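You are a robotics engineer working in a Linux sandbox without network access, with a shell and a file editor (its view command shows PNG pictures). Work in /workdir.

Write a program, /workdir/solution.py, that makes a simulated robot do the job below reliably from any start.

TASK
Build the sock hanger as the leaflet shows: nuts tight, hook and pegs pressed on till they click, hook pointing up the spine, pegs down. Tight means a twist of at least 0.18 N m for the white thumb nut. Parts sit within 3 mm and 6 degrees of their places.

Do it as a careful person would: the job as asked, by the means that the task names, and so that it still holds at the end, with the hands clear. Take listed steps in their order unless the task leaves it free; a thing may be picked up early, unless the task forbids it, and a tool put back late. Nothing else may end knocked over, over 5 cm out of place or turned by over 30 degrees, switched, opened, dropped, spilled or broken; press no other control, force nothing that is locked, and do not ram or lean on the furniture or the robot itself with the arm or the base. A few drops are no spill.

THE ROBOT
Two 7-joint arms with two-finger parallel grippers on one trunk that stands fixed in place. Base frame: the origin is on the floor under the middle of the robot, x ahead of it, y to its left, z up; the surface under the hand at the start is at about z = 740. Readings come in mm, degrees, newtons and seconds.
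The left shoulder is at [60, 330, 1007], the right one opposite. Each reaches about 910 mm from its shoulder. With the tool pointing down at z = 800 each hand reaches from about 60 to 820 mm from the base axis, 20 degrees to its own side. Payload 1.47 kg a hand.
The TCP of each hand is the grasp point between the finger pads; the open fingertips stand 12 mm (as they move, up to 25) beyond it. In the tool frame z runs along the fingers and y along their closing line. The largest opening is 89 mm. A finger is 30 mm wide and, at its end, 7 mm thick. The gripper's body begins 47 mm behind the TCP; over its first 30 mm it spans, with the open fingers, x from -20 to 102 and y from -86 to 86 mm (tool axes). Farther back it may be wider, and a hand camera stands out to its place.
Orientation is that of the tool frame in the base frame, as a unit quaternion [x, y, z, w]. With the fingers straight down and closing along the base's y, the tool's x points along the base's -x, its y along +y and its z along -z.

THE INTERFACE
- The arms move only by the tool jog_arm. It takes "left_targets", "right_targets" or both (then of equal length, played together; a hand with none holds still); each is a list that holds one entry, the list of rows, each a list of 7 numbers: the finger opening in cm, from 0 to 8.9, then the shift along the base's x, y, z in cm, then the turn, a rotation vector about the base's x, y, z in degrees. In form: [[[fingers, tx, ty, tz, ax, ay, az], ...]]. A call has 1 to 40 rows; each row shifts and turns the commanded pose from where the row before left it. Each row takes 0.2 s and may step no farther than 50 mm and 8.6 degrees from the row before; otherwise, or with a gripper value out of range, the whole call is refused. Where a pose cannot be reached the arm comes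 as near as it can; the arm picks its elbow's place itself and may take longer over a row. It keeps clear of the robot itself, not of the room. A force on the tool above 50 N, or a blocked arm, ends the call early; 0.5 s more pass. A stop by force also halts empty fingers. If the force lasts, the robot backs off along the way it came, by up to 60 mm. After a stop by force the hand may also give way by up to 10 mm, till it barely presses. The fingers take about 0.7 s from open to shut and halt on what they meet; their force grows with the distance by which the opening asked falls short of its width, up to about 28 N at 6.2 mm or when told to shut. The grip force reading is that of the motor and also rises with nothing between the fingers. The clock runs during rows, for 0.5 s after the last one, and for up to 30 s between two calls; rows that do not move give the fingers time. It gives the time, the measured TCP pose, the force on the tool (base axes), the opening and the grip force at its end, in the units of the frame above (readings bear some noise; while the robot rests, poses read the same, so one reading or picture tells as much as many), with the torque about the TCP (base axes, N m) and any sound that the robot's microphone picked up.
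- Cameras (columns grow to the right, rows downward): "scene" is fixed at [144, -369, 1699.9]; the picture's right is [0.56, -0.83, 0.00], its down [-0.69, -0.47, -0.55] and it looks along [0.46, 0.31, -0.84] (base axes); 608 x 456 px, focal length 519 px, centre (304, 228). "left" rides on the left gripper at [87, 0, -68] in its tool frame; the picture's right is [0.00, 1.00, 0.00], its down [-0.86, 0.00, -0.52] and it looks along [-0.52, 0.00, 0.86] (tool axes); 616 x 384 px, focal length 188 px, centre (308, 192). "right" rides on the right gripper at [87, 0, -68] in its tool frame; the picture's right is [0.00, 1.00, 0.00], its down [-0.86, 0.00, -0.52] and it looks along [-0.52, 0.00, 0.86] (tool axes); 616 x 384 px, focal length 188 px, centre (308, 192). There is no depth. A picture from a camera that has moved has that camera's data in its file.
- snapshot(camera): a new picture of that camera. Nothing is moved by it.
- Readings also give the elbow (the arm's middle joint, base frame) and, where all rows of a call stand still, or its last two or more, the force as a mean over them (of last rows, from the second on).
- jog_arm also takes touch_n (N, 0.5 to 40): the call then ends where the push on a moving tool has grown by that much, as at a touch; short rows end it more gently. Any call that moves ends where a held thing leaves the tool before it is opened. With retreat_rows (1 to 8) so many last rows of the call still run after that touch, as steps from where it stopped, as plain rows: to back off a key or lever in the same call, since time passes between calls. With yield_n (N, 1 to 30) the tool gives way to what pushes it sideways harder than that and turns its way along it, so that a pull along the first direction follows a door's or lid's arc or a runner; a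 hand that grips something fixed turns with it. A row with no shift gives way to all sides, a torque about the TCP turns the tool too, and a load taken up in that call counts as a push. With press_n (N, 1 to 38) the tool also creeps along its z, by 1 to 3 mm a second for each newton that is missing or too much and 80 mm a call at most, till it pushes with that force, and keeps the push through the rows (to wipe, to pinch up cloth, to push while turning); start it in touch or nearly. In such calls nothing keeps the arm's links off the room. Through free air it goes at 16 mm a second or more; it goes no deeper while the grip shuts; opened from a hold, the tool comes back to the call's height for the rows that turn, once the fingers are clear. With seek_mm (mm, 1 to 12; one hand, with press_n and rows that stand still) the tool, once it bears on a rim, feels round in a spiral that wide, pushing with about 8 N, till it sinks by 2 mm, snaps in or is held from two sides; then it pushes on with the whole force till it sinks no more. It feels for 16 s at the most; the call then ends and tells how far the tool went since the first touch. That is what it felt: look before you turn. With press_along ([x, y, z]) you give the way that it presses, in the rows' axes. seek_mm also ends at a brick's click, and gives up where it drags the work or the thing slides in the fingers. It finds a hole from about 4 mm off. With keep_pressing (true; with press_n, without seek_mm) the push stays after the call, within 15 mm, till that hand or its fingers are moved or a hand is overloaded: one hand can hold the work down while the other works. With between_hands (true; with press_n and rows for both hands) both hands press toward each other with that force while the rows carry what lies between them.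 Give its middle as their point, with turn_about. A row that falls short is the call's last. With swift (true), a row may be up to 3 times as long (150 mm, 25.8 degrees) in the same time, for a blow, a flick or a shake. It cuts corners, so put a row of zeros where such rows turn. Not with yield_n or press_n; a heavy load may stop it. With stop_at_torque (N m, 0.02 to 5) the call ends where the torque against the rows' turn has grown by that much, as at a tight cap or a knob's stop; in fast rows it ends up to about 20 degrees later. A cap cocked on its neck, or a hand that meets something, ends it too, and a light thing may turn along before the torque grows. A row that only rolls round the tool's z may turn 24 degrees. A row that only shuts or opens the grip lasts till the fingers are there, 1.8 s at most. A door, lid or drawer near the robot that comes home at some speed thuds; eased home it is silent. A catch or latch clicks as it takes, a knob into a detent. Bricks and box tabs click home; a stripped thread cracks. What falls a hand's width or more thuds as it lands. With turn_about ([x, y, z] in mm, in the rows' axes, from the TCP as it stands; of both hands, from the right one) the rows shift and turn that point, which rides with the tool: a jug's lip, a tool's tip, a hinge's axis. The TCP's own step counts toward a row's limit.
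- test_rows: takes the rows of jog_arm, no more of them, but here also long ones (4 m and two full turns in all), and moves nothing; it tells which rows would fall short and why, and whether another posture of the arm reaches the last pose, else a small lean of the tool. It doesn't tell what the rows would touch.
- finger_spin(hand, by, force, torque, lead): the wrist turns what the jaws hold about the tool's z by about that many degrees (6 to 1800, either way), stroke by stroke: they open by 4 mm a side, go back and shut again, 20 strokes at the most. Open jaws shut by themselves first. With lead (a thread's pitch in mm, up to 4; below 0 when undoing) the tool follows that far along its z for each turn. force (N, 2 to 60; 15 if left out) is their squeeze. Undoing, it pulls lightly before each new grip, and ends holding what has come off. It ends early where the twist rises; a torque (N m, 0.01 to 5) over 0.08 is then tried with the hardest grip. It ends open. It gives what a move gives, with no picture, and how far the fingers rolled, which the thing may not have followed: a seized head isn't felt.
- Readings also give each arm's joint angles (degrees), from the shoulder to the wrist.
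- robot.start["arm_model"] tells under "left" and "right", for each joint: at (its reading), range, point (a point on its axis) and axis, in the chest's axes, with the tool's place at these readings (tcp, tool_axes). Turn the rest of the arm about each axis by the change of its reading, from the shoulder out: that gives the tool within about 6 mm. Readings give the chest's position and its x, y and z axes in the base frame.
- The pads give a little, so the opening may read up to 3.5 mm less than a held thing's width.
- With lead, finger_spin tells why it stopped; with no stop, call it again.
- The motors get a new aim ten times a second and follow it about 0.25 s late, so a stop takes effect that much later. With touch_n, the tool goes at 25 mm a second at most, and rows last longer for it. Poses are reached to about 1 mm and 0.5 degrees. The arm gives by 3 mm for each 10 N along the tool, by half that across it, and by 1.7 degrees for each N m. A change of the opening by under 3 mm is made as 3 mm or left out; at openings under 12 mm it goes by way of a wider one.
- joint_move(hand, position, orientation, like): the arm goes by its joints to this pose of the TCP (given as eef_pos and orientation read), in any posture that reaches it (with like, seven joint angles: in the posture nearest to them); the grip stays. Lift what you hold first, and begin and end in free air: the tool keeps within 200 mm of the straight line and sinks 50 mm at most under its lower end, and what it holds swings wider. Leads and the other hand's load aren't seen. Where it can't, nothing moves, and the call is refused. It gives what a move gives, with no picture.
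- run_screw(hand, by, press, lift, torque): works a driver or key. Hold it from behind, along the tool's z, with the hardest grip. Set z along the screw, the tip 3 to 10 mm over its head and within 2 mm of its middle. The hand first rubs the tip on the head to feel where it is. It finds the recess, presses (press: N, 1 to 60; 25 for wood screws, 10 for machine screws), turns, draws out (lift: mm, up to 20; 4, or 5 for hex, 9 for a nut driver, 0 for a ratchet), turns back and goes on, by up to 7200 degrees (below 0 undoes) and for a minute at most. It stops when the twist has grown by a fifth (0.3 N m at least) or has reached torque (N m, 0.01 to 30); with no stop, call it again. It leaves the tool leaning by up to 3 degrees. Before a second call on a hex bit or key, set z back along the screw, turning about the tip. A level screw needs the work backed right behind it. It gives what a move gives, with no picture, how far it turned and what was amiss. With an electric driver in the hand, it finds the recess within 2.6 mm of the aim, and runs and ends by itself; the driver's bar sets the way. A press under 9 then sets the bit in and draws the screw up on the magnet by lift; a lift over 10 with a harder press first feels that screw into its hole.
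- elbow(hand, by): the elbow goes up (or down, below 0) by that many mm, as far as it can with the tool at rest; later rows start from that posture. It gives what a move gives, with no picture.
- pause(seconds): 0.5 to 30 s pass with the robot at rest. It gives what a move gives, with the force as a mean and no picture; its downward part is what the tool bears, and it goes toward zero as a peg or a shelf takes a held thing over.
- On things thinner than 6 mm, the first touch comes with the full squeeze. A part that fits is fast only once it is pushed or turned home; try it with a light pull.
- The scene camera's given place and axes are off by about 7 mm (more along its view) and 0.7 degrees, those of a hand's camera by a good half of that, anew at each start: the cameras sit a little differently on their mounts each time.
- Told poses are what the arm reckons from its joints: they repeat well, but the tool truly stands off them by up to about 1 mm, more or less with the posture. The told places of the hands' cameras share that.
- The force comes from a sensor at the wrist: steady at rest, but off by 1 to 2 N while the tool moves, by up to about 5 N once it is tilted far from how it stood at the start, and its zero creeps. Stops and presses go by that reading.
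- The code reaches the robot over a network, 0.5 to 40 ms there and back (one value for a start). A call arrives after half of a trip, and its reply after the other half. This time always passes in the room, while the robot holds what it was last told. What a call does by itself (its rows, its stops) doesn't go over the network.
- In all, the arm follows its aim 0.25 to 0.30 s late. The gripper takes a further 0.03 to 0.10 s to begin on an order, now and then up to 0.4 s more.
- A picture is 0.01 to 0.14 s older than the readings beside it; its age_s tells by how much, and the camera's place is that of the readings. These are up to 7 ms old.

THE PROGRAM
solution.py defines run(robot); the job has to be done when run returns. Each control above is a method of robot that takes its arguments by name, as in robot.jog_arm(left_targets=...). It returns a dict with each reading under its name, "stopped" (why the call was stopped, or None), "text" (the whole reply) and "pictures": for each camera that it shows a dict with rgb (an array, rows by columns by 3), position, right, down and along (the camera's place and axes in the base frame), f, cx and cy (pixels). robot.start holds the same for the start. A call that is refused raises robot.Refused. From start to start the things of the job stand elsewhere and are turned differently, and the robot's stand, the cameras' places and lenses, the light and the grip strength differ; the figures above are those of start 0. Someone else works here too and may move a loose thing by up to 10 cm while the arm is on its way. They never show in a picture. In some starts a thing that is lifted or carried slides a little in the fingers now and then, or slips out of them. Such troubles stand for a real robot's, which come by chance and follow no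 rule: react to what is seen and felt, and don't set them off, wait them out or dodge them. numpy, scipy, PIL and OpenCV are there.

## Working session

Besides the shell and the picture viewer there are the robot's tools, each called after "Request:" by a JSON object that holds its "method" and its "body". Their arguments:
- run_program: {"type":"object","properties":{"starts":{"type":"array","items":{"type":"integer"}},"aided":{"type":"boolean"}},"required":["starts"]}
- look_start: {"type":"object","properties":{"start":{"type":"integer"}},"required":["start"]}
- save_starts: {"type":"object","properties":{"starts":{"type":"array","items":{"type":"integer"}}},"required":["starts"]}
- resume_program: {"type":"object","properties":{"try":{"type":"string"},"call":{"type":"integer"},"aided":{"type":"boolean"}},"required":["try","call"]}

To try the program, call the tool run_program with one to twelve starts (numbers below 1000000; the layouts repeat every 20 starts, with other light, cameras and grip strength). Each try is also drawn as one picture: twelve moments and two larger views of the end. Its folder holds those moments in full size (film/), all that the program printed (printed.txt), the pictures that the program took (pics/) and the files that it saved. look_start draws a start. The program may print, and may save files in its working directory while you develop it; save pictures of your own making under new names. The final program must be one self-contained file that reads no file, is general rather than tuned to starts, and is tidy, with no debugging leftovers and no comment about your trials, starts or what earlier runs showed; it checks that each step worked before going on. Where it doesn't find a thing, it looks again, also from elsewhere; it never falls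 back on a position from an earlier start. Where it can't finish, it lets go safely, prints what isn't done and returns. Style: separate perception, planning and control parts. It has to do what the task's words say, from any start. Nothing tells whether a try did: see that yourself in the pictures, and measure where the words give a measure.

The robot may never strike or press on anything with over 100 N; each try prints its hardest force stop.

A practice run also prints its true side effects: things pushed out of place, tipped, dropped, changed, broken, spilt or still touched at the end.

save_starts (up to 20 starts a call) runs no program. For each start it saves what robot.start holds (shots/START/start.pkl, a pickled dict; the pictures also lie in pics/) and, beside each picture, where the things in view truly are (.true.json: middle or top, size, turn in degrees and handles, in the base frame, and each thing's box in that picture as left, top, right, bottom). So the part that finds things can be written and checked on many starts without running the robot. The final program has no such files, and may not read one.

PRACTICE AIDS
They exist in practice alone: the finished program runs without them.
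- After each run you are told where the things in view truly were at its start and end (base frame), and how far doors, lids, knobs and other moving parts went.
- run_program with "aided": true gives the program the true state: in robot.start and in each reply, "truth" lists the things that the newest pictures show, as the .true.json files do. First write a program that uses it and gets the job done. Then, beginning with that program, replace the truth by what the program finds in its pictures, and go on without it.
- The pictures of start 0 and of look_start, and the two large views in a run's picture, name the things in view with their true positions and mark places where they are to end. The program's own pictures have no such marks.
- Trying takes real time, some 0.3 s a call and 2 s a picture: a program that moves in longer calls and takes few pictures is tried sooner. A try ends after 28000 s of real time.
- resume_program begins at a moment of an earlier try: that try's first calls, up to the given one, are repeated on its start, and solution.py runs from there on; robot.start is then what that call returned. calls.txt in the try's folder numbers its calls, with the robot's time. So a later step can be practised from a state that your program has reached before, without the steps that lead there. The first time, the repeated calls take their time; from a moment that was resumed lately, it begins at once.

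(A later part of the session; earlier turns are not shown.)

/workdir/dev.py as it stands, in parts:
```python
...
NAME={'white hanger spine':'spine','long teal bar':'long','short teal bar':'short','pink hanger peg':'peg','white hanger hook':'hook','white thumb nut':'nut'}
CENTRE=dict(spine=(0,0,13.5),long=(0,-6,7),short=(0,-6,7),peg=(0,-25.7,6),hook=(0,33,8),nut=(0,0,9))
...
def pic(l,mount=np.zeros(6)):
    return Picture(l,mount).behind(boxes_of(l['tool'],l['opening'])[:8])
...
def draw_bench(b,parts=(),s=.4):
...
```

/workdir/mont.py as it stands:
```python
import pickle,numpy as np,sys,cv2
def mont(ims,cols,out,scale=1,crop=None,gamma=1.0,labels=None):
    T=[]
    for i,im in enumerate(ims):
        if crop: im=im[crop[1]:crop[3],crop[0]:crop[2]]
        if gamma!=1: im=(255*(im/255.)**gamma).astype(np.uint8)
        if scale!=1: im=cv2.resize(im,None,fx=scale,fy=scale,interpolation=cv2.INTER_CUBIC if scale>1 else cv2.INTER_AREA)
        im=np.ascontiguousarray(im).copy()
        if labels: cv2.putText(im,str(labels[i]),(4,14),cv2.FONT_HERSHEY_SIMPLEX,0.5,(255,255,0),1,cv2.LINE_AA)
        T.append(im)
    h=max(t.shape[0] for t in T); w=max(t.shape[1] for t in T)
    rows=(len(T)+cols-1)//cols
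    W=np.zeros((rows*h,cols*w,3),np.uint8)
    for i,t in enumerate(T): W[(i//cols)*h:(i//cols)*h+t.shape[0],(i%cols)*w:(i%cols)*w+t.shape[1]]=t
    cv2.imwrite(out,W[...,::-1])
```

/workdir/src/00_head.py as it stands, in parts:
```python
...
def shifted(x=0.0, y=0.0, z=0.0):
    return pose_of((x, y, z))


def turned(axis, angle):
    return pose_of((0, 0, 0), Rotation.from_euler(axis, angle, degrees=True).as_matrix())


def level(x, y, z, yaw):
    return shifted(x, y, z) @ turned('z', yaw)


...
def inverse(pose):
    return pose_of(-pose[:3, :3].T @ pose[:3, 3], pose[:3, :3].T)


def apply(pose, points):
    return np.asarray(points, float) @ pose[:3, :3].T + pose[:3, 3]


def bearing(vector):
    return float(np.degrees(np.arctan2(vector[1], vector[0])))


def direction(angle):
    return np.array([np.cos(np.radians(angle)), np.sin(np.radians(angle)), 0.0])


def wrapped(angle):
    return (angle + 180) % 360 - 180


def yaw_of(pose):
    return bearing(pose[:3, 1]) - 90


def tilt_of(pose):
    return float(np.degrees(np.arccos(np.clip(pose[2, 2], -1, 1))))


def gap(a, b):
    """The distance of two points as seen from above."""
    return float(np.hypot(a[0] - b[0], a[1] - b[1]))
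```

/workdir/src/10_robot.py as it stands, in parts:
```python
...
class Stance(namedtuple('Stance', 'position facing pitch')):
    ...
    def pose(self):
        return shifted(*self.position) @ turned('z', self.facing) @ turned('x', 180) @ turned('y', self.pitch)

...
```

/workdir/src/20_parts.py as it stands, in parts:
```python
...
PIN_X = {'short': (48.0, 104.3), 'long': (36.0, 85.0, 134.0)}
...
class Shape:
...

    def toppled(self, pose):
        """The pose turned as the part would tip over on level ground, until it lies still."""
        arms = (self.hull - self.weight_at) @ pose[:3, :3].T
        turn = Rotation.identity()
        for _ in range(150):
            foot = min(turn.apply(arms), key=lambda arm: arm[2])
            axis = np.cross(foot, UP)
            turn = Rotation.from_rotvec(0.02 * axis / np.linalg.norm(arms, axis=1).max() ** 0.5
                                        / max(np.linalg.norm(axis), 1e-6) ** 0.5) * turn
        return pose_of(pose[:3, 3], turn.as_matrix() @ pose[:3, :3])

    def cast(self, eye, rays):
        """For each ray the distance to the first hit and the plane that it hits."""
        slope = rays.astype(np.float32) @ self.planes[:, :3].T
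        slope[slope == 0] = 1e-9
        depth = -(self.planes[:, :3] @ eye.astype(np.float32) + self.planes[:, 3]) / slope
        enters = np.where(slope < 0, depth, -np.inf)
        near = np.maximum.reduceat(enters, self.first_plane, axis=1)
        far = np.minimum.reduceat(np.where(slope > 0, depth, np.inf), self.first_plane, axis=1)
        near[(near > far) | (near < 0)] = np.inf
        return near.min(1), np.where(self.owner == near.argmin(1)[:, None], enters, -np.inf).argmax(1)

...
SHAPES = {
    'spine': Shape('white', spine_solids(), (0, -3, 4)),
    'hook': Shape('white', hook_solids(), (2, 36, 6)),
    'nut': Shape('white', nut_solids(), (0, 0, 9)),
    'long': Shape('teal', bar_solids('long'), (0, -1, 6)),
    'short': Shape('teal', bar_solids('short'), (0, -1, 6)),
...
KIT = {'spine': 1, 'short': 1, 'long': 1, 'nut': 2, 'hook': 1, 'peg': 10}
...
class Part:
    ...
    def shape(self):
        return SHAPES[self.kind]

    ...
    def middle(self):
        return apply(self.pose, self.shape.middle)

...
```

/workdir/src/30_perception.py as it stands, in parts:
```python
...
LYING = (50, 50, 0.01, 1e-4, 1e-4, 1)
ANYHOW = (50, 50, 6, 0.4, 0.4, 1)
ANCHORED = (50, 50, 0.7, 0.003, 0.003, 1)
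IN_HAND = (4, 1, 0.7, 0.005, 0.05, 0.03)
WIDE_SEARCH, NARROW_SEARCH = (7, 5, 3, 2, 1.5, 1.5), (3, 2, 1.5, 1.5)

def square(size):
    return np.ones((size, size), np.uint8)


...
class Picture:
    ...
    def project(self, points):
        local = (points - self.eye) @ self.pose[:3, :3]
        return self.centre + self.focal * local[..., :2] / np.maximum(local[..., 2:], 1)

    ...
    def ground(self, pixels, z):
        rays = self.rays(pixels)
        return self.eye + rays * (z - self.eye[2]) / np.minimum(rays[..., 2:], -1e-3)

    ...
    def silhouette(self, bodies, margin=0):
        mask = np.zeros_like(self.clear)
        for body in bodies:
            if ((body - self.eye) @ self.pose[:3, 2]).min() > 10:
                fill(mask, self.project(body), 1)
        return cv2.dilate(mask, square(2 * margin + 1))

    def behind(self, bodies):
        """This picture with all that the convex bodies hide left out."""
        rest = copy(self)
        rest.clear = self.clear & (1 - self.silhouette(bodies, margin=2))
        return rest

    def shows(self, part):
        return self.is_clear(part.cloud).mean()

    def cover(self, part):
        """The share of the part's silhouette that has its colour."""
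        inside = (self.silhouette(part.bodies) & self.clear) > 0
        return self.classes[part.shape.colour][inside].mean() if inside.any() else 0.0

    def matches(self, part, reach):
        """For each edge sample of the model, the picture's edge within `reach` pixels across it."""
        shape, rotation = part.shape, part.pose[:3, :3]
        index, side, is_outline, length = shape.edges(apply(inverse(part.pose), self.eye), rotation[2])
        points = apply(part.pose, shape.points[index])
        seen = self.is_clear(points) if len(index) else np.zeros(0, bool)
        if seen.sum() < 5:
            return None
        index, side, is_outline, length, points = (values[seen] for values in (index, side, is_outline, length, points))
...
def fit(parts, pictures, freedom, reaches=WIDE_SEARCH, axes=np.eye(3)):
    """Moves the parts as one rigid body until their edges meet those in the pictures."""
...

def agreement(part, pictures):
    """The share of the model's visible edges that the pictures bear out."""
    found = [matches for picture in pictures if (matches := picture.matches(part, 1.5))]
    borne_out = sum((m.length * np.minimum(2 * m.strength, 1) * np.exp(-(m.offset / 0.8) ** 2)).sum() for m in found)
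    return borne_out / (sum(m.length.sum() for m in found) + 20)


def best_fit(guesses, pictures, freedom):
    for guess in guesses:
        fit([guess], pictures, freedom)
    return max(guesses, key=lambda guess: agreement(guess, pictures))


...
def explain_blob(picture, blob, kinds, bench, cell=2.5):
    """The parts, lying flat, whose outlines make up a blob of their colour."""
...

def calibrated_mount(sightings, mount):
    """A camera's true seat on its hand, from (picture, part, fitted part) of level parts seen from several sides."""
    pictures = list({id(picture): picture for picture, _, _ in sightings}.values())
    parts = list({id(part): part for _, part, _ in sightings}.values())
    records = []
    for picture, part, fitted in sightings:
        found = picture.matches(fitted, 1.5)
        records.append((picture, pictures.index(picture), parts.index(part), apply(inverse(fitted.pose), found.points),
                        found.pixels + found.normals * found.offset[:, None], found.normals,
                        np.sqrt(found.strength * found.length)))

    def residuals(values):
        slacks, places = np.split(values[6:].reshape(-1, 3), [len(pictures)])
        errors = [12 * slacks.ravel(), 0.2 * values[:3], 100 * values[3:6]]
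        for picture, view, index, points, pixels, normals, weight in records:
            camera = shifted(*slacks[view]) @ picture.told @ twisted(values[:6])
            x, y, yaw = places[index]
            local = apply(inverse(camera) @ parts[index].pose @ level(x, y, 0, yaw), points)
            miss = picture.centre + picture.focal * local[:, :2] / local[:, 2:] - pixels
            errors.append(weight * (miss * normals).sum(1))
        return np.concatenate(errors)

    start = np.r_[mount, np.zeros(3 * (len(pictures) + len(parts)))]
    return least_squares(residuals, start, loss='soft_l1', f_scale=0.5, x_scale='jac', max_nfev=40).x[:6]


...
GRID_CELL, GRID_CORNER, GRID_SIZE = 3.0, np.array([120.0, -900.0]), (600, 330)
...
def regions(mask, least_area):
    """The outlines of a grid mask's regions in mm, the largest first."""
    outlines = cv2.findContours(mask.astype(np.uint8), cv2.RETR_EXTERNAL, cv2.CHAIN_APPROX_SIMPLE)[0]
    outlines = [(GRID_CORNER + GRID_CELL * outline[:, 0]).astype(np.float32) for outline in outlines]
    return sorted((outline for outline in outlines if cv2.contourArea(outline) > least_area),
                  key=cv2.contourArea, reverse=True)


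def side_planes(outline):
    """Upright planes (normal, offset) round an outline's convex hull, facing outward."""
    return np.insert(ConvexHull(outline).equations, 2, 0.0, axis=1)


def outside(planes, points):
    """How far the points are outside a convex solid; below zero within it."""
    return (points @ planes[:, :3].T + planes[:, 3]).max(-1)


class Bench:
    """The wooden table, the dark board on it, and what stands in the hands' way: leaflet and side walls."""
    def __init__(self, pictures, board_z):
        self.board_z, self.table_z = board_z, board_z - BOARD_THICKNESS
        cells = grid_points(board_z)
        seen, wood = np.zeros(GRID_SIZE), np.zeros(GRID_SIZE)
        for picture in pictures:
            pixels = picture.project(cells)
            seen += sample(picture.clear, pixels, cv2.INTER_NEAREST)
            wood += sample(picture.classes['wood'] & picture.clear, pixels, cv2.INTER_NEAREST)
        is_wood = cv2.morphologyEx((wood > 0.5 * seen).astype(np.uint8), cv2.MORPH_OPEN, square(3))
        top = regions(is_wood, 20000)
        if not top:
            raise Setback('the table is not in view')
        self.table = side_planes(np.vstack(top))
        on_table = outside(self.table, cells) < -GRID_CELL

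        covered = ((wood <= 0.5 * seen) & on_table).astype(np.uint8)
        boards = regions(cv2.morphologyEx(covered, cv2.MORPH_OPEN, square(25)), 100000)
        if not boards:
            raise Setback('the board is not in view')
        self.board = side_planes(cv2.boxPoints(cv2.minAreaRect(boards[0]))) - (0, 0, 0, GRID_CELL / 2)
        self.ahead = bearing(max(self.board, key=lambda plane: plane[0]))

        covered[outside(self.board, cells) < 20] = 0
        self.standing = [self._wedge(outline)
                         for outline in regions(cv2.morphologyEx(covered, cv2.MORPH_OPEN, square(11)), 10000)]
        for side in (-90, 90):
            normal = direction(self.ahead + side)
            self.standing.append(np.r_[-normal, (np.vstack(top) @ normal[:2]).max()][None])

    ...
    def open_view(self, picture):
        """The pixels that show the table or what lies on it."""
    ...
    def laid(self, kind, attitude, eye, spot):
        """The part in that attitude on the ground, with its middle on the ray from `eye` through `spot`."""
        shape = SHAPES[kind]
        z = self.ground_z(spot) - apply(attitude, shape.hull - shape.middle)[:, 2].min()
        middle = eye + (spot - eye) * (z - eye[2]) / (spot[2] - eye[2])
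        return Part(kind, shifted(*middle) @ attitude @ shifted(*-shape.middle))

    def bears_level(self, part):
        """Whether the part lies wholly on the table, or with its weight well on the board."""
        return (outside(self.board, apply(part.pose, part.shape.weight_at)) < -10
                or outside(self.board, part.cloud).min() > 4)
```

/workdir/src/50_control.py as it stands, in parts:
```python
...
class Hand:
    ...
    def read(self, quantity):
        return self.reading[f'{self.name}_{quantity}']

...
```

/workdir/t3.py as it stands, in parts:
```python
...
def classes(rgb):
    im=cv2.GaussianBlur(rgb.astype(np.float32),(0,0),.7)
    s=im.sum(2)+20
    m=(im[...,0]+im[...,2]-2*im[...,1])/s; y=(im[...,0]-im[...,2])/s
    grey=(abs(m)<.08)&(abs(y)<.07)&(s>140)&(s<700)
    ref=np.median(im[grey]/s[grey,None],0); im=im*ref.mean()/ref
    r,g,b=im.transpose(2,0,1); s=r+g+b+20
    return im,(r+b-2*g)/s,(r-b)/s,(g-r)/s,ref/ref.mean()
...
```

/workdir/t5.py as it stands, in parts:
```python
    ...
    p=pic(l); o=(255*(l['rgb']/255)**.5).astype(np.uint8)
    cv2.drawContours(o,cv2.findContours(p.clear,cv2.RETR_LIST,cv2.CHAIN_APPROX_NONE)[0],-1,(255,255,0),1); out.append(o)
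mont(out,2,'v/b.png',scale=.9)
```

View /workdir/v/b.png

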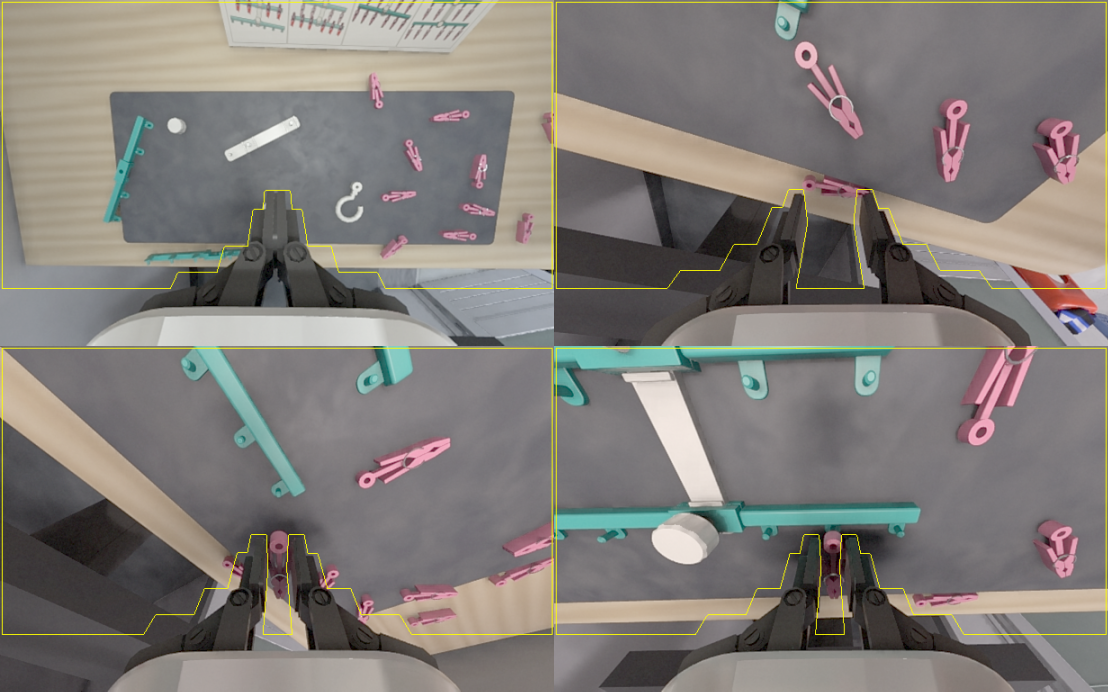

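View /workdir/v/a.png

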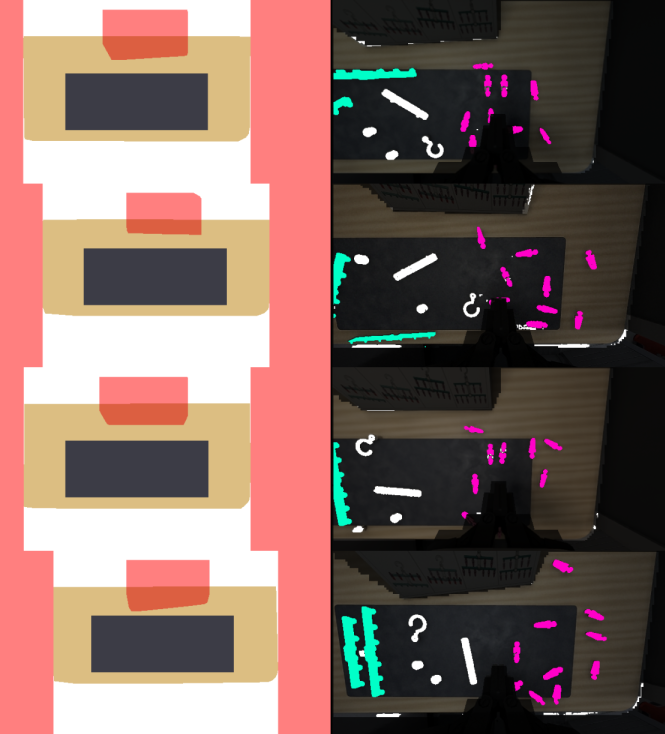

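```bash
cd /workdir; python3 - <<'E'
import re
s=open('src/20_parts.py').read()
a=s.index("    def toppled"); b=s.index("    def cast(")
s=s[:a]+s[b:]
open('src/20_parts.py','w').write(s)
s=open('src/30_perception.py').read()
s=s.replace("cv2.CHAIN_APPROX_SIMPLE","cv2.CHAIN_APPROX_NONE")
s=s.replace("self.board = side_planes(cv2.boxPoints(cv2.minAreaRect(boards[0]))) - (0, 0, 0, GRID_CELL / 2)","self.board = rectangle_planes(boards[0])")
s=s.replace('''def outside(planes, points):''','''def rectangle_planes(outline):
    """The four sides of a rectangular outline, regardless of bumps on them."""
    rough = side_planes(cv2.boxPoints(cv2.minAreaRect(outline)))
    nearest = (outline @ rough[:, :2].T + rough[:, 3]).argmax(1)
    normal = max(rough, key=lambda plane: plane[0])[:2]
    for side in np.flatnonzero(rough[:, 0] < -0.7):
        dx, dy, _, _ = cv2.fitLine(outline[nearest == side], cv2.DIST_L1, 0, 0.01, 0.001).ravel()
        normal = np.array([dy, -dx]) * np.sign(dy)
    planes = []
    for side, plane in enumerate(rough):
        way = direction(bearing(normal) + 90 * round((bearing(plane) - bearing(normal)) / 90))
        planes.append(np.r_[way, -np.median(outline[nearest == side] @ way[:2])])
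    return np.array(planes)


def outside(planes, points):''')
s+='''

class Scene:
    """What lies where: the loose parts and those that are built in, kept up to date by every picture."""

    def __init__(self, bench):
        self.bench, self.loose, self.built = bench, [], []

    @property
    def parts(self):
        return self.loose + self.built

    def loose_ones(self, kind):
        return [part for part in self.loose if part.kind == kind]

    def update(self, picture, held=None):
        in_hand = held.bodies if held else []
        view = picture.behind(in_hand)
        whole = view.clear
        view.clear = whole & self.bench.open_view(picture)
        self._follow_assembly(view)
        self.loose = [part for part in self.loose if self._still_there(part, view)]
        if not held:
            self._find_new_parts(view, whole)

    def _follow_assembly(self, view):
        frame = [part for part in self.built if part.kind in ('spine', 'short', 'long')]
        if not frame or view.blur(frame[0].middle) > 2.5 or np.mean([view.shows(part) for part in frame]) < 0.5:
            return
        trial = [copy(part) for part in frame]
        fit(trial, [view], LYING)
        if max(agreement(part, [view]) for part in trial) > 0.45:
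            self.shift_assembly(trial[0].pose @ inverse(frame[0].pose))

    def shift_assembly(self, motion):
        for part in self.built:
            part.pose = motion @ part.pose

    @staticmethod
    def _still_there(part, view):
        blur, shown = view.blur(part.middle), view.shows(part)
        if shown < 0.6 or blur > 3.5:
            return True
        trial = copy(part)
        fit([trial], [view], LYING)
        if agreement(trial, [view]) > 0.45 and view.cover(trial) > 0.3:
            if blur < 1.2 * part.blur or gap(trial.middle, part.middle) > 4 * blur:
                part.pose, part.blur = trial.pose, blur
            return True
        return shown < 0.8 or view.cover(part) > 0.4

    def _find_new_parts(self, view, whole):
        fringe = cv2.dilate(1 - whole, square(3)) > 0
        for colour in ('pink', 'teal', 'white'):
            kinds = [kind for kind in KIT if SHAPES[kind].colour == colour]
            known = [body for part in self.parts if part.shape.colour == colour for body in part.bodies]
            coloured = view.classes[colour] & view.clear & (1 - view.silhouette(known, margin=3))
            count, labels, stats, middles = cv2.connectedComponentsWithStats(cv2.morphologyEx(coloured, cv2.MORPH_CLOSE, square(3)))
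            for label in range(1, count):
                blur = view.blur(view.ground(middles[label], self.bench.board_z))
                if blur > 3.5 or not 200 < stats[label, cv2.CC_STAT_AREA] * blur ** 2 < 30000:
                    continue
                blob = labels == label
                if not (blob & fringe).any():
                    for part in explain_blob(view, blob, kinds, self.bench):
                        self._admit(part, view, blur)

    def _admit(self, part, view, blur):
        if view.cover(part) < 0.5 or (part.shape.colour == 'white' and agreement(part, [view]) < 0.25):
            return
        alike = [other.cloud for other in self.parts if other.shape.colour == part.shape.colour]
        if not alike or (cKDTree(np.vstack(alike)).query(part.cloud)[0] < 5).mean() < 0.5:
            part.blur = blur
            self.loose.append(part)

    def lies_flat(self, part, picture):
        """Tries the part as lying flat, either way round; if the picture bears that out, it is posed so."""
        guesses = [self.bench.laid(part.kind, turned('z', yaw_of(part.pose) + flip), picture.eye, part.middle)
                   for flip in (0, 180)]
        best = best_fit(guesses, [picture], LYING)
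        is_flat = agreement(best, [picture]) > SURE and self.bench.bears_level(best)
        if is_flat:
            part.pose, part.blur = best.pose, picture.blur(best.middle)
        return is_flat

    def find_attitude(self, part, pictures):
        """Poses a part that may lean, or lie on its side or back, by pictures from two places."""
        is_long = part.kind not in ('nut', 'hook')
        axis = 'x' if part.kind in PIN_X else 'y'
        lengthwise = part.pose[:3, 'xy'.index(axis)]
        yaw = bearing(lengthwise) - (90 if axis == 'y' else 0)
        rolls = {'nut': (0, 45, 90, 180), 'hook': (0, 180)}.get(part.kind, (0, 30, -30, 90, -90, 180))
        attitudes = [turned('z', yaw + swing) @ turned(axis, roll)
                     for roll in rolls for swing in range(0, 360, 180 if is_long else 30)]
        guesses = [self.bench.laid(part.kind, attitude, pictures[0].eye, part.middle) for attitude in attitudes]
        for guess in guesses:
            fit([guess], pictures[:1], LYING, WIDE_SEARCH[:3])
        best = best_fit(guesses, pictures, ANYHOW)
        self.debug = sorted((round(agreement(g, pictures), 2), round(tilt_of(g.pose))) for g in guesses)[::-1][:6]
        part.pose, part.blur = best.pose, pictures[0].blur(best.middle)
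        return agreement(best, pictures)
'''
s=s.replace("WIDE_SEARCH, NARROW_SEARCH =","SURE = 0.6                      # the share of a part's edges that has to be found for its pose to be trusted\nWIDE_SEARCH, NARROW_SEARCH =")
open('src/30_perception.py','w').write(s)
E
cat >> dev.py <<'E'
def truths(L):
    T={}
    for l in L:
        for t in l['truth'] or []:
            if t['name'] in NAME: T[t['name'],tuple(np.round(np.array(t['centre'])/6))]=t
    return list(T.values())
def err(q,T):
    c=apply(q.pose,CENTRE[q.kind]); t=min((t for t in T if NAME[t['name']]==q.kind),key=lambda t:gap(t['centre'],c))
    return np.r_[c-t['centre'],0 if q.kind=='nut' else wrapped(yaw_of(q.pose)-t['yaw']),tilt_of(q.pose),t['tilt']]
E
cat > t4.py <<'E'
from dev import *
out=[]
for s in (1,6,11,13):
    L=pickle.load(open(f'runs/014_start{s}/log.pkl','rb')); T=truths(L)
    P=[pic(l) for l in L if l['tag']=='survey']
    b=Bench(P,750.); print(s,round(b.ahead,1),b.board[:,3])
    sc=Scene(b); t=time.time()
    for p in P: sc.update(p)
    print(' time',round(time.time()-t,1),{k:len(sc.loose_ones(k)) for k in KIT})
    for q in sc.loose:
        e=err(q,T)
        if np.hypot(*e[:2])>6 or abs(e[3])>6: print('  ',q.kind,q.middle.round(),e.round(1),round(q.blur,1))
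    out.append(draw_bench(b,sc.loose,s=.34))
    mounts={}
    for h in ('left','right'):
        S=[]; t=time.time()
        for l in L:
            if l['tag']=='calib' and l['hand']==h:
                p=pic(l); sc.update(p)
                for q in sc.loose:
                    if p.blur(q.middle)<1.8 and p.shows(q)>.9 and q.kind!='nut':
                        f=copy(q)
                        if sc.lies_flat(f,p) and outside(b.board,f.middle)<0: q.pose=f.pose; S.append((p,q,f))
        m=calibrated_mount(S,np.zeros(6)); mounts[h]=m
        print(' ',h,len(S),m[:3],np.degrees(m[3:]),round(time.time()-t,1))
        E=[]
        for l in L:
            if l['tag'] in('calib','close') and l['hand']==h:
                p=pic(l,m)
                for q in sc.loose:
                    if p.blur(q.middle)<1.5 and p.shows(q)>.9:
                        f=copy(q); ok=sc.lies_flat(f,p); e=err(f,T)
                        if ok and e[5]<2: E.append(np.r_[e[:4],agreement(f,[p])])
                        else:
                            fit([f],[p],LYING); print('     notflat' if not ok else '     FLAT?',q.kind,e.round(1),round(agreement(f,[p]),2),b.bears_level(f))
        E=np.array(E); print('    n',len(E),'mean',E.mean(0),'sd',E.std(0),'min',E[:,4].min().round(2))
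    pickle.dump(mounts,open(f'v/mount{s}.pkl','wb'))
mont(out,2,'v/a.png',scale=.9)
E
python3 t4.py
```

```text
1 0.3 [-230.71 -720.73  416.1  -537.73]
 time 2.8 {'spine': 1, 'short': 1, 'long': 1, 'nut': 2, 'hook': 1, 'peg': 11}
   spine [614. 175. 764.] [ 5.7 -2.   0.5  0.1  0.   0. ] 1.8
   nut [524. 293. 759.] [ 5.1 -4.8  0.   0.   0.   0. ] 2.1
   peg [559. -21. 756.] [ 5.1 -4.8  0.   0.3  0.   0. ] 2.2
   peg [ 531. -174.  756.] [ 5.7 -5.1  0.  -0.1  0.   0. ] 3.4
   peg [ 394. -151.  746.] [  4.2  -6.3  -2.  -95.8   0.   90. ] 2.9
   peg [675. -94. 756.] [ 6.1 -4.8  0.  -0.2  0.   0. ] 2.6
   peg [ 675. -146.  756.] [ 6.4 -4.8  0.   0.2  0.   0. ] 3.0
   long [713. 278. 757.] [ 6.9 -3.7  0.   0.   0.   0. ] 2.0
   hook [465. 108. 758.] [-1.1  8.5 -0.1  0.3  0.   0. ] 3.1
   peg [672. -74. 756.] [  2.6  14.6  -0.  175.8   0.    0. ] 3.4
   peg [564. -90. 756.] [ 0.4  9.5  0.  -0.   0.   0. ] 3.3
  left 2 [ 0.   -0.36  0.63] [-0.02  0.37  0.16] 1.5
     notflat hook [-4.6 -3.9 -0.1  0.6  0.   0. ] 0.08 True
     notflat spine [-1.6 -1.8  0.5 -0.2  0.   0. ] 0.1 True
     notflat hook [-4.6 -3.9 -0.1  0.6  0.   0. ] 0.19 True
     notflat hook [-4.6 -3.9 -0.1  0.6  0.   0. ] 0.11 True
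     notflat hook [-4.6 -3.9 -0.1  0.6  0.   0. ] 0.07 True
     notflat spine [-1.6 -1.8  0.5 -0.2  0.   0. ] 0.07 True
     notflat nut [ 2.5 -3.9 -0.   0.   0.   0. ] 0.55 True
     notflat nut [ 5.1 -4.8  0.   0.   0.   0. ] 0.54 True
     notflat nut [ 2.5 -3.9 -0.   0.   0.   0. ] 0.5 True
    n 4 mean [ 2.3  -5.12 -0.04  0.17  0.77] sd [4.54 1.67 0.06 0.2  0.03] min 0.73
  right 0 [0. 0. 0.] [0. 0. 0.] 1.1
     notflat peg [ 5.7 -5.1  0.  -0.1  0.   0. ] 0.33 True
     notflat peg [  4.2  -6.3  -2.  -95.8   0.   90. ] 0.09 True
     notflat peg [ 4.7  1.8  0.  -0.2  0.   0. ] 0.5 True
     notflat peg [ 5.7 -5.1  0.  -0.1  0.   0. ] 0.1 True
     notflat peg [ 5.1 -4.8  0.   0.3  0.   0. ] 0.11 True
     notflat peg [ 5.7 -5.1  0.  -0.1  0.   0. ] 0.17 True
     notflat peg [ 2.   1.3 -6.  -3.   0.  31. ] 0.15 False
     notflat peg [ 4.7  1.8  0.  -0.2  0.   0. ] 0.21 True
     notflat peg [ 5.7 -5.1  0.  -0.1  0.   0. ] 0.14 True
     notflat peg [  4.2  -6.3  -2.  -95.8   0.   90. ] 0.15 True
     notflat peg [ 2.   1.3 -6.  -3.   0.  31. ] 0.39 False
    n 2 mean [-2.   -1.47  0.   -0.59  0.69] sd [1.69 1.95 0.   0.11 0.02] min 0.67
6 -0.0 [-333. -768.  462. -441.]
 time 2.9 {'spine': 1, 'short': 1, 'long': 1, 'nut': 2, 'hook': 1, 'peg': 10}
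   long [446. 249. 747.] [10.  -3.5 -8.   0.1  0.  90. ] 2.1
   peg [ 502. -397.  746.] [ 5.7 -3.2  0.   0.6  0.   0. ] 1.9
  left 0 [0. 0. 0.] [0. 0. 0.] 1.0
     notflat long [10.  -3.5 -8.   0.1  0.  90. ] 0.22 False
     notflat long [10.  -3.5 -8.   0.1  0.  90. ] 0.32 False
     notflat long [10.  -3.5 -8.   0.1  0.  90. ] 0.22 False
    n 3 mean [2.91 0.08 0.17 0.09 0.64] sd [0.11 0.5  0.24 0.12 0.04] min 0.6
  right 3 [ 0.05 -1.    2.12] [-0.07 -0.15 -0.09] 1.1
     notflat peg [ 3.9 -2.6 -9.  -2.3  0.  19. ] 0.34 False
     notflat hook [-189.   -71.   -10.1 -139.4    0.     0. ] 0.17 True
     notflat peg [ 3.9 -2.6 -9.  -2.3  0.  19. ] 0.33 False
     notflat hook [-189.   -71.   -10.1 -139.4    0.     0. ] 0.24 True
     notflat peg [ 3.9 -2.6 -9.  -2.3  0.  19. ] 0.21 False
     notflat peg [ 4.5 -0.   0.  -0.4  0.   0. ] 0.25 True
     notflat peg [ 3.9 -2.6 -9.  -2.3  0.  19. ] 0.24 False
     notflat hook [ 1.3 -2.6 -0.1  0.2  0.   0. ] 0.59 True
     notflat peg [ 3.9 -2.6 -9.  -2.3  0.  19. ] 0.39 False
     notflat hook [-189.   -71.   -10.1 -139.4    0.     0. ] 0.28 True
    n 5 mean [ 2.83 -0.82 -0.03 -0.12  0.76] sd [1.35 1.45 0.06 0.24 0.03] min 0.72
11 -0.0 [-231. -717.  414. -540.]
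 time 1.9 {'spine': 1, 'short': 1, 'long': 0, 'nut': 2, 'hook': 1, 'peg': 10}
  left 0 [0. 0. 0.] [0. 0. 0.] 0.8
     notflat nut [ 3.2 -1.3  0.   0.   0.   0. ] 0.1 True
     notflat spine [ 2.2 -3.   0.5 -0.2  0.   0. ] 0.46 True
     notflat nut [ 3.2 -1.3  0.   0.   0.   0. ] 0.4 True
     notflat nut [ 3.2 -1.3  0.   0.   0.   0. ] 0.52 True
     notflat hook [-3.4 -3.5 -0.1 -0.9  0.   0. ] 0.1 True
    n 2 mean [ 2.34 -3.26  0.5  -0.17  0.69] sd [0.02 0.01 0.   0.   0.  ] min 0.69
  right 5 [-0.79 -1.81 -3.47] [-0.34 -0.29 -0.06] 0.8
     notflat peg [-3.4 -2.8 -4.  -0.1  0.   8. ] 0.59 False
     notflat peg [-3.4 -2.8 -4.  -0.1  0.   8. ] 0.6 False
     notflat peg [-3.4 -2.8 -4.  -0.1  0.   8. ] 0.67 False
    n 8 mean [-0.59 -0.19 -0.   -0.03  0.71] sd [0.41 0.86 0.   0.13 0.05] min 0.64
13 -0.3 [-366.36 -766.11  462.97 -404.99]
 time 2.8 {'spine': 1, 'short': 1, 'long': 1, 'nut': 2, 'hook': 1, 'peg': 10}
   nut [530.  91. 759.] [-3.3  5.4 -0.   0.   0.   0. ] 2.0
  left 0 [0. 0. 0.] [0. 0. 0.] 1.9
     notflat long [-0.7  5.3 -0.   0.6  0.   0. ] 0.35 True
     notflat short [-0.8  1.1 -0.   0.8  0.   0. ] 0.5 True
     notflat short [-0.8  1.1 -0.   0.8  0.   0. ] 0.5 True
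     notflat long [-0.7  5.3 -0.   0.6  0.   0. ] 0.18 True
     notflat nut [ 1.   3.2 -0.   0.   0.   0. ] 0.15 True
     notflat nut [-3.3  5.4 -0.   0.   0.   0. ] 0.51 True
     notflat hook [-1.6  4.1 -0.1  0.3  0.   0. ] 0.35 True
     notflat nut [ 1.   3.2 -0.   0.   0.   0. ] 0.45 True
     notflat nut [-3.3  5.4 -0.   0.   0.   0. ] 0.42 True/workdir/t4.py:36: RuntimeWarning: Mean of empty slice.
  E=np.array(E); print('    n',len(E),'mean',E.mean(0),'sd',E.std(0),'min',E[:,4].min().round(2))
numpy/_core/_methods.py:144: RuntimeWarning: invalid value encountered in scalar divide
  ret = ret.dtype.type(ret / rcount)
numpy/_core/_methods.py:222: RuntimeWarning: Degrees of freedom <= 0 for slice
  ret = _var(a, axis=axis, dtype=dtype, out=out, ddof=ddof,
numpy/_core/_methods.py:180: RuntimeWarning: invalid value encountered in divide
  arrmean = um.true_divide(arrmean, div, out=arrmean,
numpy/_core/_methods.py:214: RuntimeWarning: invalid value encountered in scalar divide
  ret = ret.dtype.type(ret / rcount)
Traceback (most recent call last):
  File "/workdir/t4.py", line 36, in <module>
    E=np.array(E); print('    n',len(E),'mean',E.mean(0),'sd',E.std(0),'min',E[:,4].min().round(2))
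                                                                             ~^^^^^
IndexError: too many indices for array: array is 1-dimensional, but 2 were indexed
```

View /workdir/v/a.png

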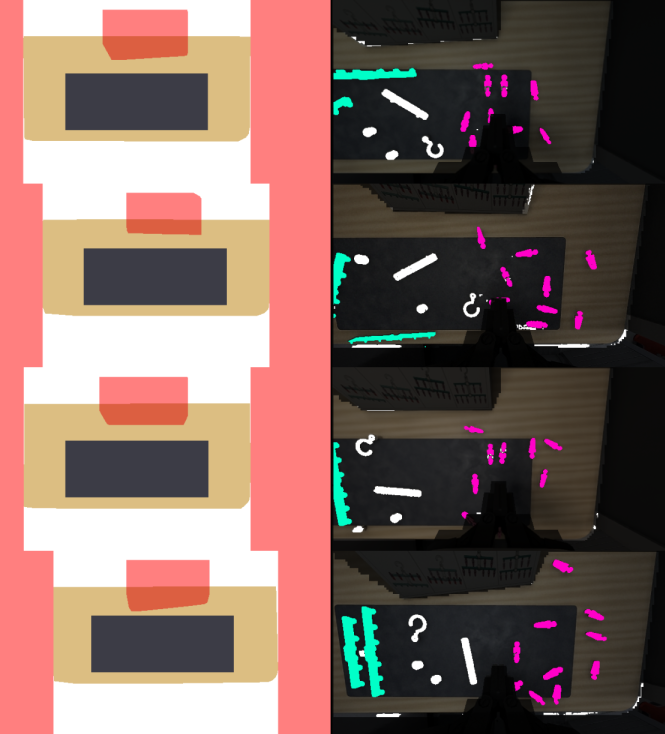

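```bash
cd /workdir; python3 - <<'E'
s=open('src/30_perception.py').read()
s=s.replace('''def agreement(part, pictures):''','''def slide_onto_colour(parts, picture, within=16.0):
    """Shifts the parts over the ground to where their silhouettes cover most of their colours."""
    middle = np.mean([part.middle for part in parts], axis=0)
    reach = int(np.clip(within * picture.focal / np.linalg.norm(middle - picture.eye), 2, 40))
    scores = np.zeros((2 * reach + 1, 2 * reach + 1), np.float32)
    for part in parts:
        stencil = picture.silhouette(part.bodies)
        left, top, width, height = cv2.boundingRect(stencil)
        if width:
            colour = np.pad(np.where(picture.clear, picture.classes[part.shape.colour], 0.4), reach)
            scores += cv2.matchTemplate(colour[top:top + height + 2 * reach, left:left + width + 2 * reach].astype(np.float32),
                                        stencil[top:top + height, left:left + width].astype(np.float32), cv2.TM_CCORR)
    steps = np.indices(scores.shape)[::-1].reshape(2, -1).T - reach
    step = steps[np.argmax((scores.ravel() + 1) * (1 - 0.15 * np.linalg.norm(steps, axis=1) / reach))]
    shift = picture.ground(picture.project(middle) + step, middle[2]) - middle
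    for part in parts:
        part.pose = shifted(*shift) @ part.pose


def agreement(part, pictures):''')
s=s.replace('''    for guess in guesses:
        fit([guess], pictures, freedom)
''','''    for guess in guesses:
        slide_onto_colour([guess], pictures[0])
        fit([guess], pictures, freedom)
''')
s=s.replace("(7, 5, 3, 2, 1.5, 1.5)","(5, 4, 3, 2, 1.5, 1.5)")
open('src/30_perception.py','w').write(s)
E
cat > t5.py <<'E'
from dev import *
R={}
for s in (1,6,11,13):
    L=pickle.load(open(f'runs/014_start{s}/log.pkl','rb'))
    for l in L:
        p=pic(l)
        for t in l['truth']:
            if t['name'] not in NAME: continue
            k=NAME[t['name']]
            q=Part(k,level(*t['centre'],t['yaw'])@shifted(*-np.array(CENTRE[k])))
            bl=p.blur(q.middle)
            if p.shows(q)<.9 or bl>3.5: continue
            f=best_fit([q],[p],(50,50,5,1e-3,1e-3,1))
            g=best_fit([q.at(f.pose@shifted(*f.shape.middle)@turned('z',180)@shifted(*-f.shape.middle))],[p],(50,50,5,1e-3,1e-3,1))
            R.setdefault((k,t['tilt']>3,int(np.searchsorted([1.2,1.8,2.5],bl))),[]).append((agreement(f,[p]),p.cover(f),agreement(f,[p])-agreement(g,[p])))
for k in sorted(R):
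    a=np.array(R[k]); print(k,len(a),'agree',np.percentile(a[:,0],[0,10,50,100]),'cover',np.percentile(a[:,1],[0,10,50]),'flip',np.percentile(a[:,2],[0,10,50]))
E
python3 t5.py
```

```text
('hook', False, 0) 8 agree [0.69 0.73 0.76 0.81] cover [0.74 0.83 0.88] flip [0.56 0.59 0.67]
('hook', False, 1) 3 agree [0.28 0.38 0.77 0.8 ] cover [0.77 0.78 0.81] flip [0.22 0.29 0.59]
('hook', False, 2) 11 agree [0.23 0.58 0.71 0.8 ] cover [0.72 0.74 0.81] flip [0.15 0.32 0.55]
('hook', False, 3) 6 agree [0.38 0.51 0.68 0.76] cover [0.73 0.73 0.8 ] flip [0.32 0.43 0.59]
('long', False, 0) 3 agree [0.44 0.44 0.47 0.7 ] cover [0.9  0.91 0.94] flip [-0.04 -0.02  0.06]
('long', False, 2) 5 agree [0.58 0.66 0.77 0.86] cover [0.94 0.95 0.95] flip [0.02 0.1  0.25]
('long', False, 3) 1 agree [0.77 0.77 0.77 0.77] cover [1. 1. 1.] flip [0.16 0.16 0.16]
('long', True, 0) 3 agree [0.14 0.15 0.17 0.17] cover [0.66 0.66 0.66] flip [-0.16 -0.13 -0.  ]
('long', True, 2) 2 agree [0.35 0.36 0.39 0.43] cover [0.59 0.59 0.6 ] flip [-0.01 -0.    0.01]
('nut', False, 0) 11 agree [0.45 0.51 0.55 0.66] cover [0.83 0.85 0.94] flip [-0.11 -0.04 -0.01]
('nut', False, 1) 11 agree [0.33 0.39 0.55 0.73] cover [0.61 0.72 0.89] flip [-0.2  -0.17 -0.02]
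('nut', False, 2) 19 agree [0.37 0.53 0.6  0.71] cover [0.58 0.71 0.8 ] flip [-0.15 -0.07 -0.01]
('nut', False, 3) 23 agree [0.06 0.22 0.57 0.69] cover [0.52 0.59 0.73] flip [-0.11 -0.05 -0.  ]
('nut', True, 0) 1 agree [0.42 0.42 0.42 0.42] cover [0.91 0.91 0.91] flip [0. 0. 0.]
('nut', True, 1) 2 agree [0.16 0.19 0.32 0.48] cover [0.61 0.64 0.76] flip [-0.01 -0.01 -0.01]
('nut', True, 3) 4 agree [0.12 0.13 0.16 0.4 ] cover [0.3  0.36 0.51] flip [-0.02 -0.02 -0.01]
('peg', False, 0) 18 agree [0.55 0.57 0.7  0.8 ] cover [0.88 0.89 0.93] flip [0.34 0.41 0.52]
('peg', False, 1) 33 agree [0.45 0.52 0.71 0.83] cover [0.8  0.86 0.95] flip [0.26 0.3  0.48]
('peg', False, 2) 77 agree [0.5  0.58 0.67 0.78] cover [0.67 0.81 0.91] flip [0.23 0.29 0.39]
('peg', False, 3) 61 agree [0.44 0.53 0.67 0.8 ] cover [0.76 0.84 0.94] flip [0.13 0.25 0.38]
('peg', True, 0) 10 agree [0.08 0.24 0.43 0.67] cover [0.29 0.8  0.94] flip [0.03 0.03 0.22]
('peg', True, 1) 4 agree [0.1  0.1  0.2  0.31] cover [0.43 0.44 0.71] flip [0.04 0.04 0.07]
('peg', True, 2) 5 agree [0.09 0.2  0.51 0.72] cover [0.32 0.54 0.91] flip [0.01 0.07 0.28]
('peg', True, 3) 10 agree [0.09 0.09 0.42 0.7 ] cover [0.3  0.31 0.9 ] flip [0.03 0.04 0.13]
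('short', False, 0) 2 agree [0.54 0.56 0.66 0.78] cover [0.92 0.93 0.95] flip [0.01 0.04 0.16]
('short', False, 1) 2 agree [0.56 0.58 0.64 0.71] cover [0.94 0.94 0.96] flip [0.04 0.09 0.29]
('short', False, 2) 5 agree [0.74 0.75 0.77 0.78] cover [0.95 0.96 0.97] flip [0.2  0.2  0.24]
('short', False, 3) 5 agree [0.62 0.62 0.7  0.79] cover [0.94 0.94 0.96] flip [0.02 0.07 0.17]
('spine', False, 0) 5 agree [0.51 0.59 0.7  0.77] cover [0.75 0.8  0.96] flip [0.05 0.07 0.12]
('spine', False, 1) 3 agree [0.62 0.63 0.64 0.64] cover [0.88 0.89 0.93] flip [-0.    0.    0.02]
('spine', False, 2) 11 agree [0.31 0.37 0.66 0.75] cover [0.82 0.83 0.91] flip [0.03 0.05 0.08]
('spine', False, 3) 6 agree [0.35 0.41 0.53 0.71] cover [0.73 0.8  0.9 ] flip [0.07 0.07 0.13]
```

```bash
cd /workdir; python3 - <<'E'
s=open('src/30_perception.py').read()
s=s.replace('''    def matches(self, part, reach):''','''    def overlap(self, part):
        """Like `cover`, but the part's colour just outside its silhouette counts against it."""
        inside = self.silhouette(part.bodies)
        around = cv2.dilate(inside, square(2 * int(10 / self.blur(part.middle)) + 1))
        coloured = self.classes[part.shape.colour] & around
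        return (inside & coloured & self.clear).sum() / (((inside | coloured) & self.clear).sum() + 1)

    def matches(self, part, reach):''')
s=s.replace('''def best_fit(guesses, pictures, freedom):''','''def merit(part, pictures):
    return agreement(part, pictures) + np.mean([picture.overlap(part) for picture in pictures])


def best_fit(guesses, pictures, freedom):''')
s=s.replace("key=lambda guess: agreement(guess, pictures))","key=lambda guess: merit(guess, pictures))")
s=s.replace("round(agreement(g, pictures), 2)","round(merit(g, pictures), 2)")
s=s.replace('''def calibrated_mount(sightings, mount):
    """A camera's true seat on its hand, from (picture, part, fitted part) of level parts seen from several sides."""
    pictures = list({id(picture): picture for picture, _, _ in sightings}.values())
    parts = list({id(part): part for _, part, _ in sightings}.values())
    records = []
    for picture, part, fitted in sightings:
        found = picture.matches(fitted, 1.5)
        records.append((picture, pictures.index(picture), parts.index(part), apply(inverse(fitted.pose), found.points),
                        found.pixels + found.normals * found.offset[:, None], found.normals,
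                        np.sqrt(found.strength * found.length)))

    def residuals(values):
        slacks, places = np.split(values[6:].reshape(-1, 3), [len(pictures)])
        errors = [12 * slacks.ravel(), 0.2 * values[:3], 100 * values[3:6]]
        for picture, view, index, points, pixels, normals, weight in records:
''','''def calibrated_mount(pictures, parts, mount):
    """A camera's true seat on its hand, from level parts that it saw from several sides; None if it saw too few."""
    records = []
    for (view, picture), (index, part) in product(enumerate(pictures), enumerate(parts)):
        if picture.blur(part.middle) < 2.2 and picture.shows(part) > 0.6:
            fitted = best_fit([copy(part)], [picture], UNCALIBRATED)
            if agreement(fitted, [picture]) > 0.45:
                found = picture.matches(fitted, 1.5)
                records.append((view, index, apply(inverse(fitted.pose), found.points),
                                found.pixels + found.normals * found.offset[:, None], found.normals,
                                np.sqrt(found.strength * found.length)))
    if np.bincount([record[1] for record in records], minlength=1).max() < 3:
        return None

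    def residuals(values):
        slacks, places = np.split(values[6:].reshape(-1, 3), [len(pictures)])
        errors = [2.5 * slacks.ravel(), 0.01 * places.ravel(), 0.1 * values[:3], 50 * values[3:6]]
        for view, index, points, pixels, normals, weight in records:
            picture = pictures[view]
''')
s=s.replace("errors.append(weight * (miss * normals).sum(1))","errors.append(0.5 * weight * (miss * normals).sum(1))")
s=s.replace("f_scale=0.5","f_scale=0.3")
s=s.replace("ANCHORED = (50","UNCALIBRATED = (50, 50, 5, 0.015, 0.015, 1)\nANCHORED = (50")
a=s.index("    @staticmethod\n    def _still_there"); b=s.index("    def _find_new_parts")
s=s[:a]+'''    def _still_there(self, part, view):
        blur, shown = view.blur(part.middle), view.shows(part)
        if shown < 0.6 or blur > 3.5:
            return True
        is_sharper = blur < 0.8 * part.blur and tilt_of(part.pose) < 1
        trial = best_fit(self._flat_guesses(part, view) if is_sharper else [copy(part)], [view], LYING)
        if view.cover(trial) < 0.5 and agreement(trial, [view]) < 0.4:
            return shown < 0.8 or view.cover(part) > 0.3
        if shown > 0.8 and (blur < part.blur or gap(trial.middle, part.middle) > 5 * blur):
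            part.pose, part.blur = trial.pose, blur
        return True

    def _flat_guesses(self, part, picture):
        return [self.bench.laid(part.kind, turned('z', yaw_of(part.pose) + flip), picture.eye, part.middle)
                for flip in (0, 180)]

'''+s[b:]
s=s.replace('''        guesses = [self.bench.laid(part.kind, turned('z', yaw_of(part.pose) + flip), picture.eye, part.middle)
                   for flip in (0, 180)]
        best = best_fit(guesses, [picture], LYING)
        is_flat''','''        best = best_fit(self._flat_guesses(part, picture), [picture], LYING)
        is_flat''')
s=s.replace('''                if not (blob & fringe).any():
                    for part in explain_blob(view, blob, kinds, self.bench):
                        self._admit(part, view, blur)
''','''                for part in explain_blob(view, blob, kinds, self.bench):
                    may_be_more = part.kind in ('short', 'nut') and (blob & fringe).any()
                    if view.shows(part) > 0.8 and not may_be_more:
                        self._admit(part, view, blur)
''')
s=s.replace("agreement(part, [view]) < 0.25)","agreement(part, [view]) < 0.3)")
s=s.replace("        fit(trial, [view], LYING)\n        if max(","        slide_onto_colour(trial, view)\n        fit(trial, [view], LYING)\n        if max(")
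s=s.replace("SURE = 0.6 ","SURE = 0.5 ")
open('src/30_perception.py','w').write(s)
s=open('t4.py').read()
a=s.index("        S=[]; t="); b=s.index("        E=[]")
s=s[:a]+'''        t=time.time(); C=[pic(l) for l in L if l['tag']=='calib' and l['hand']==h]
        for p in C: sc.update(p)
        lv=[q for q in sc.loose if q.kind!='nut' and outside(b.board,q.middle)<-12]
        m=calibrated_mount(C,lv,np.zeros(6))
        if m is None: print('  none'); m=np.zeros(6)
        mounts[h]=m
        print(' ',h,m[:3],np.degrees(m[3:]),round(time.time()-t,1),len(sc.loose))
'''+s[b:]
s=s.replace("                        else:\n","                        elif e[5]<2 or ok:\n").replace(">6 or abs(e[3])>6",">9 or abs(e[3])>6")
open('t4.py','w').write(s)
E
python3 t4.py
```

```text
1 0.3 [-230.71 -720.73  416.1  -537.73]
 time 3.2 {'spine': 1, 'short': 1, 'long': 1, 'nut': 2, 'hook': 1, 'peg': 10}
   peg [ 389. -141.  746.] [ -1.1   3.8  -2.  -93.5   0.   90. ] 1.8
  left [-4.25  3.14  2.83] [-0.25  0.38  0.52] 2.3 16
    n 13 mean [ 0.72 -1.61  0.02 -0.06  0.71] sd [0.55 0.51 0.21 0.23 0.1 ] min 0.52
  right [ 2.44 -0.92  4.59] [ 0.04  0.29 -0.15] 2.2 16
    n 8 mean [ 0.51  0.39  0.   -0.02  0.62] sd [0.38 0.26 0.   0.36 0.05] min 0.55
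6 -0.0 [-333. -768.  462. -441.]
 time 3.9 {'spine': 1, 'short': 1, 'long': 1, 'nut': 2, 'hook': 1, 'peg': 10}
   long [435. 252. 747.] [  -1.2   -0.    -8.  -179.8    0.    90. ] 2.1
  none
  left [0. 0. 0.] [0. 0. 0.] 1.0 16
    n 3 mean [2.92 0.07 0.17 0.09 0.64] sd [0.09 0.55 0.24 0.12 0.04] min 0.59
  right [-1.64  1.44  3.75] [-0.12 -0.01 -0.26] 2.3 16
    n 7 mean [ 0.37  0.17 -0.04  0.15  0.77] sd [0.32 0.71 0.06 0.27 0.04] min 0.71
11 -0.0 [-231. -717.  414. -540.]
 time 3.3 {'spine': 1, 'short': 1, 'long': 1, 'nut': 2, 'hook': 1, 'peg': 10}
  left [-1.32  0.74  0.3 ] [ 0.15  0.46 -0.62] 1.7 15
     notflat nut [3.2 1.6 0.  0.  0.  0. ] 0.09 True
     notflat spine [ 2.4 -2.6  0.5 -0.2  0.   0. ] 0.47 True
     notflat nut [3.2 1.6 0.  0.  0.  0. ] 0.44 True
    n 4 mean [ 2.12 -2.15  0.22  0.45  0.66] sd [0.06 0.3  0.29 0.26 0.07] min 0.54
  right [-0.67 -0.33 -4.09] [ 0.07 -0.37 -0.06] 1.3 15
    n 8 mean [-0.52  0.26  0.    0.04  0.72] sd [0.25 0.49 0.   0.15 0.05] min 0.62
13 -0.3 [-366.36 -766.11  462.97 -404.99]
 time 5.2 {'spine': 1, 'short': 1, 'long': 1, 'nut': 2, 'hook': 1, 'peg': 10}
  none
  left [0. 0. 0.] [0. 0. 0.] 2.8 16
     notflat long [ 0.1 -4.3 -0.   0.5  0.   0. ] 0.09 True
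     notflat hook [-2.1  8.3 -0.1  2.4  0.   0. ] 0.21 True
     notflat long [ 0.1 -4.3 -0.   0.5  0.   0. ] 0.43 True
     notflat nut [ 2.  -1.7 -0.   0.   0.   0. ] 0.07 True
     notflat hook [-2.1  8.3 -0.1  2.4  0.   0. ] 0.36 True
     notflat nut [ 2.  -1.7 -0.   0.   0.   0. ] 0.07 True
     notflat nut [-3.3  5.4  0.   0.   0.   0. ] 0.42 True
    n 3 mean [ 0.17  2.21 -0.    0.52  0.51] sd [1.54 2.28 0.   0.37 0.01] min 0.5
  right [0.86 5.11 3.08] [ 0.51 -0.15  0.48] 2.0 16
     notflat peg [-2.6  3.3  0.   0.4  0.   0. ] 0.25 False
     notflat peg [-2.6  3.3  0.   0.4  0.   0. ] 0.22 False
     notflat nut [-3.3  5.4  0.   0.   0.   0. ] 0.38 True
    n 7 mean [0.16 0.05 0.   0.24 0.76] sd [0.18 0.34 0.   0.19 0.04] min 0.7
```

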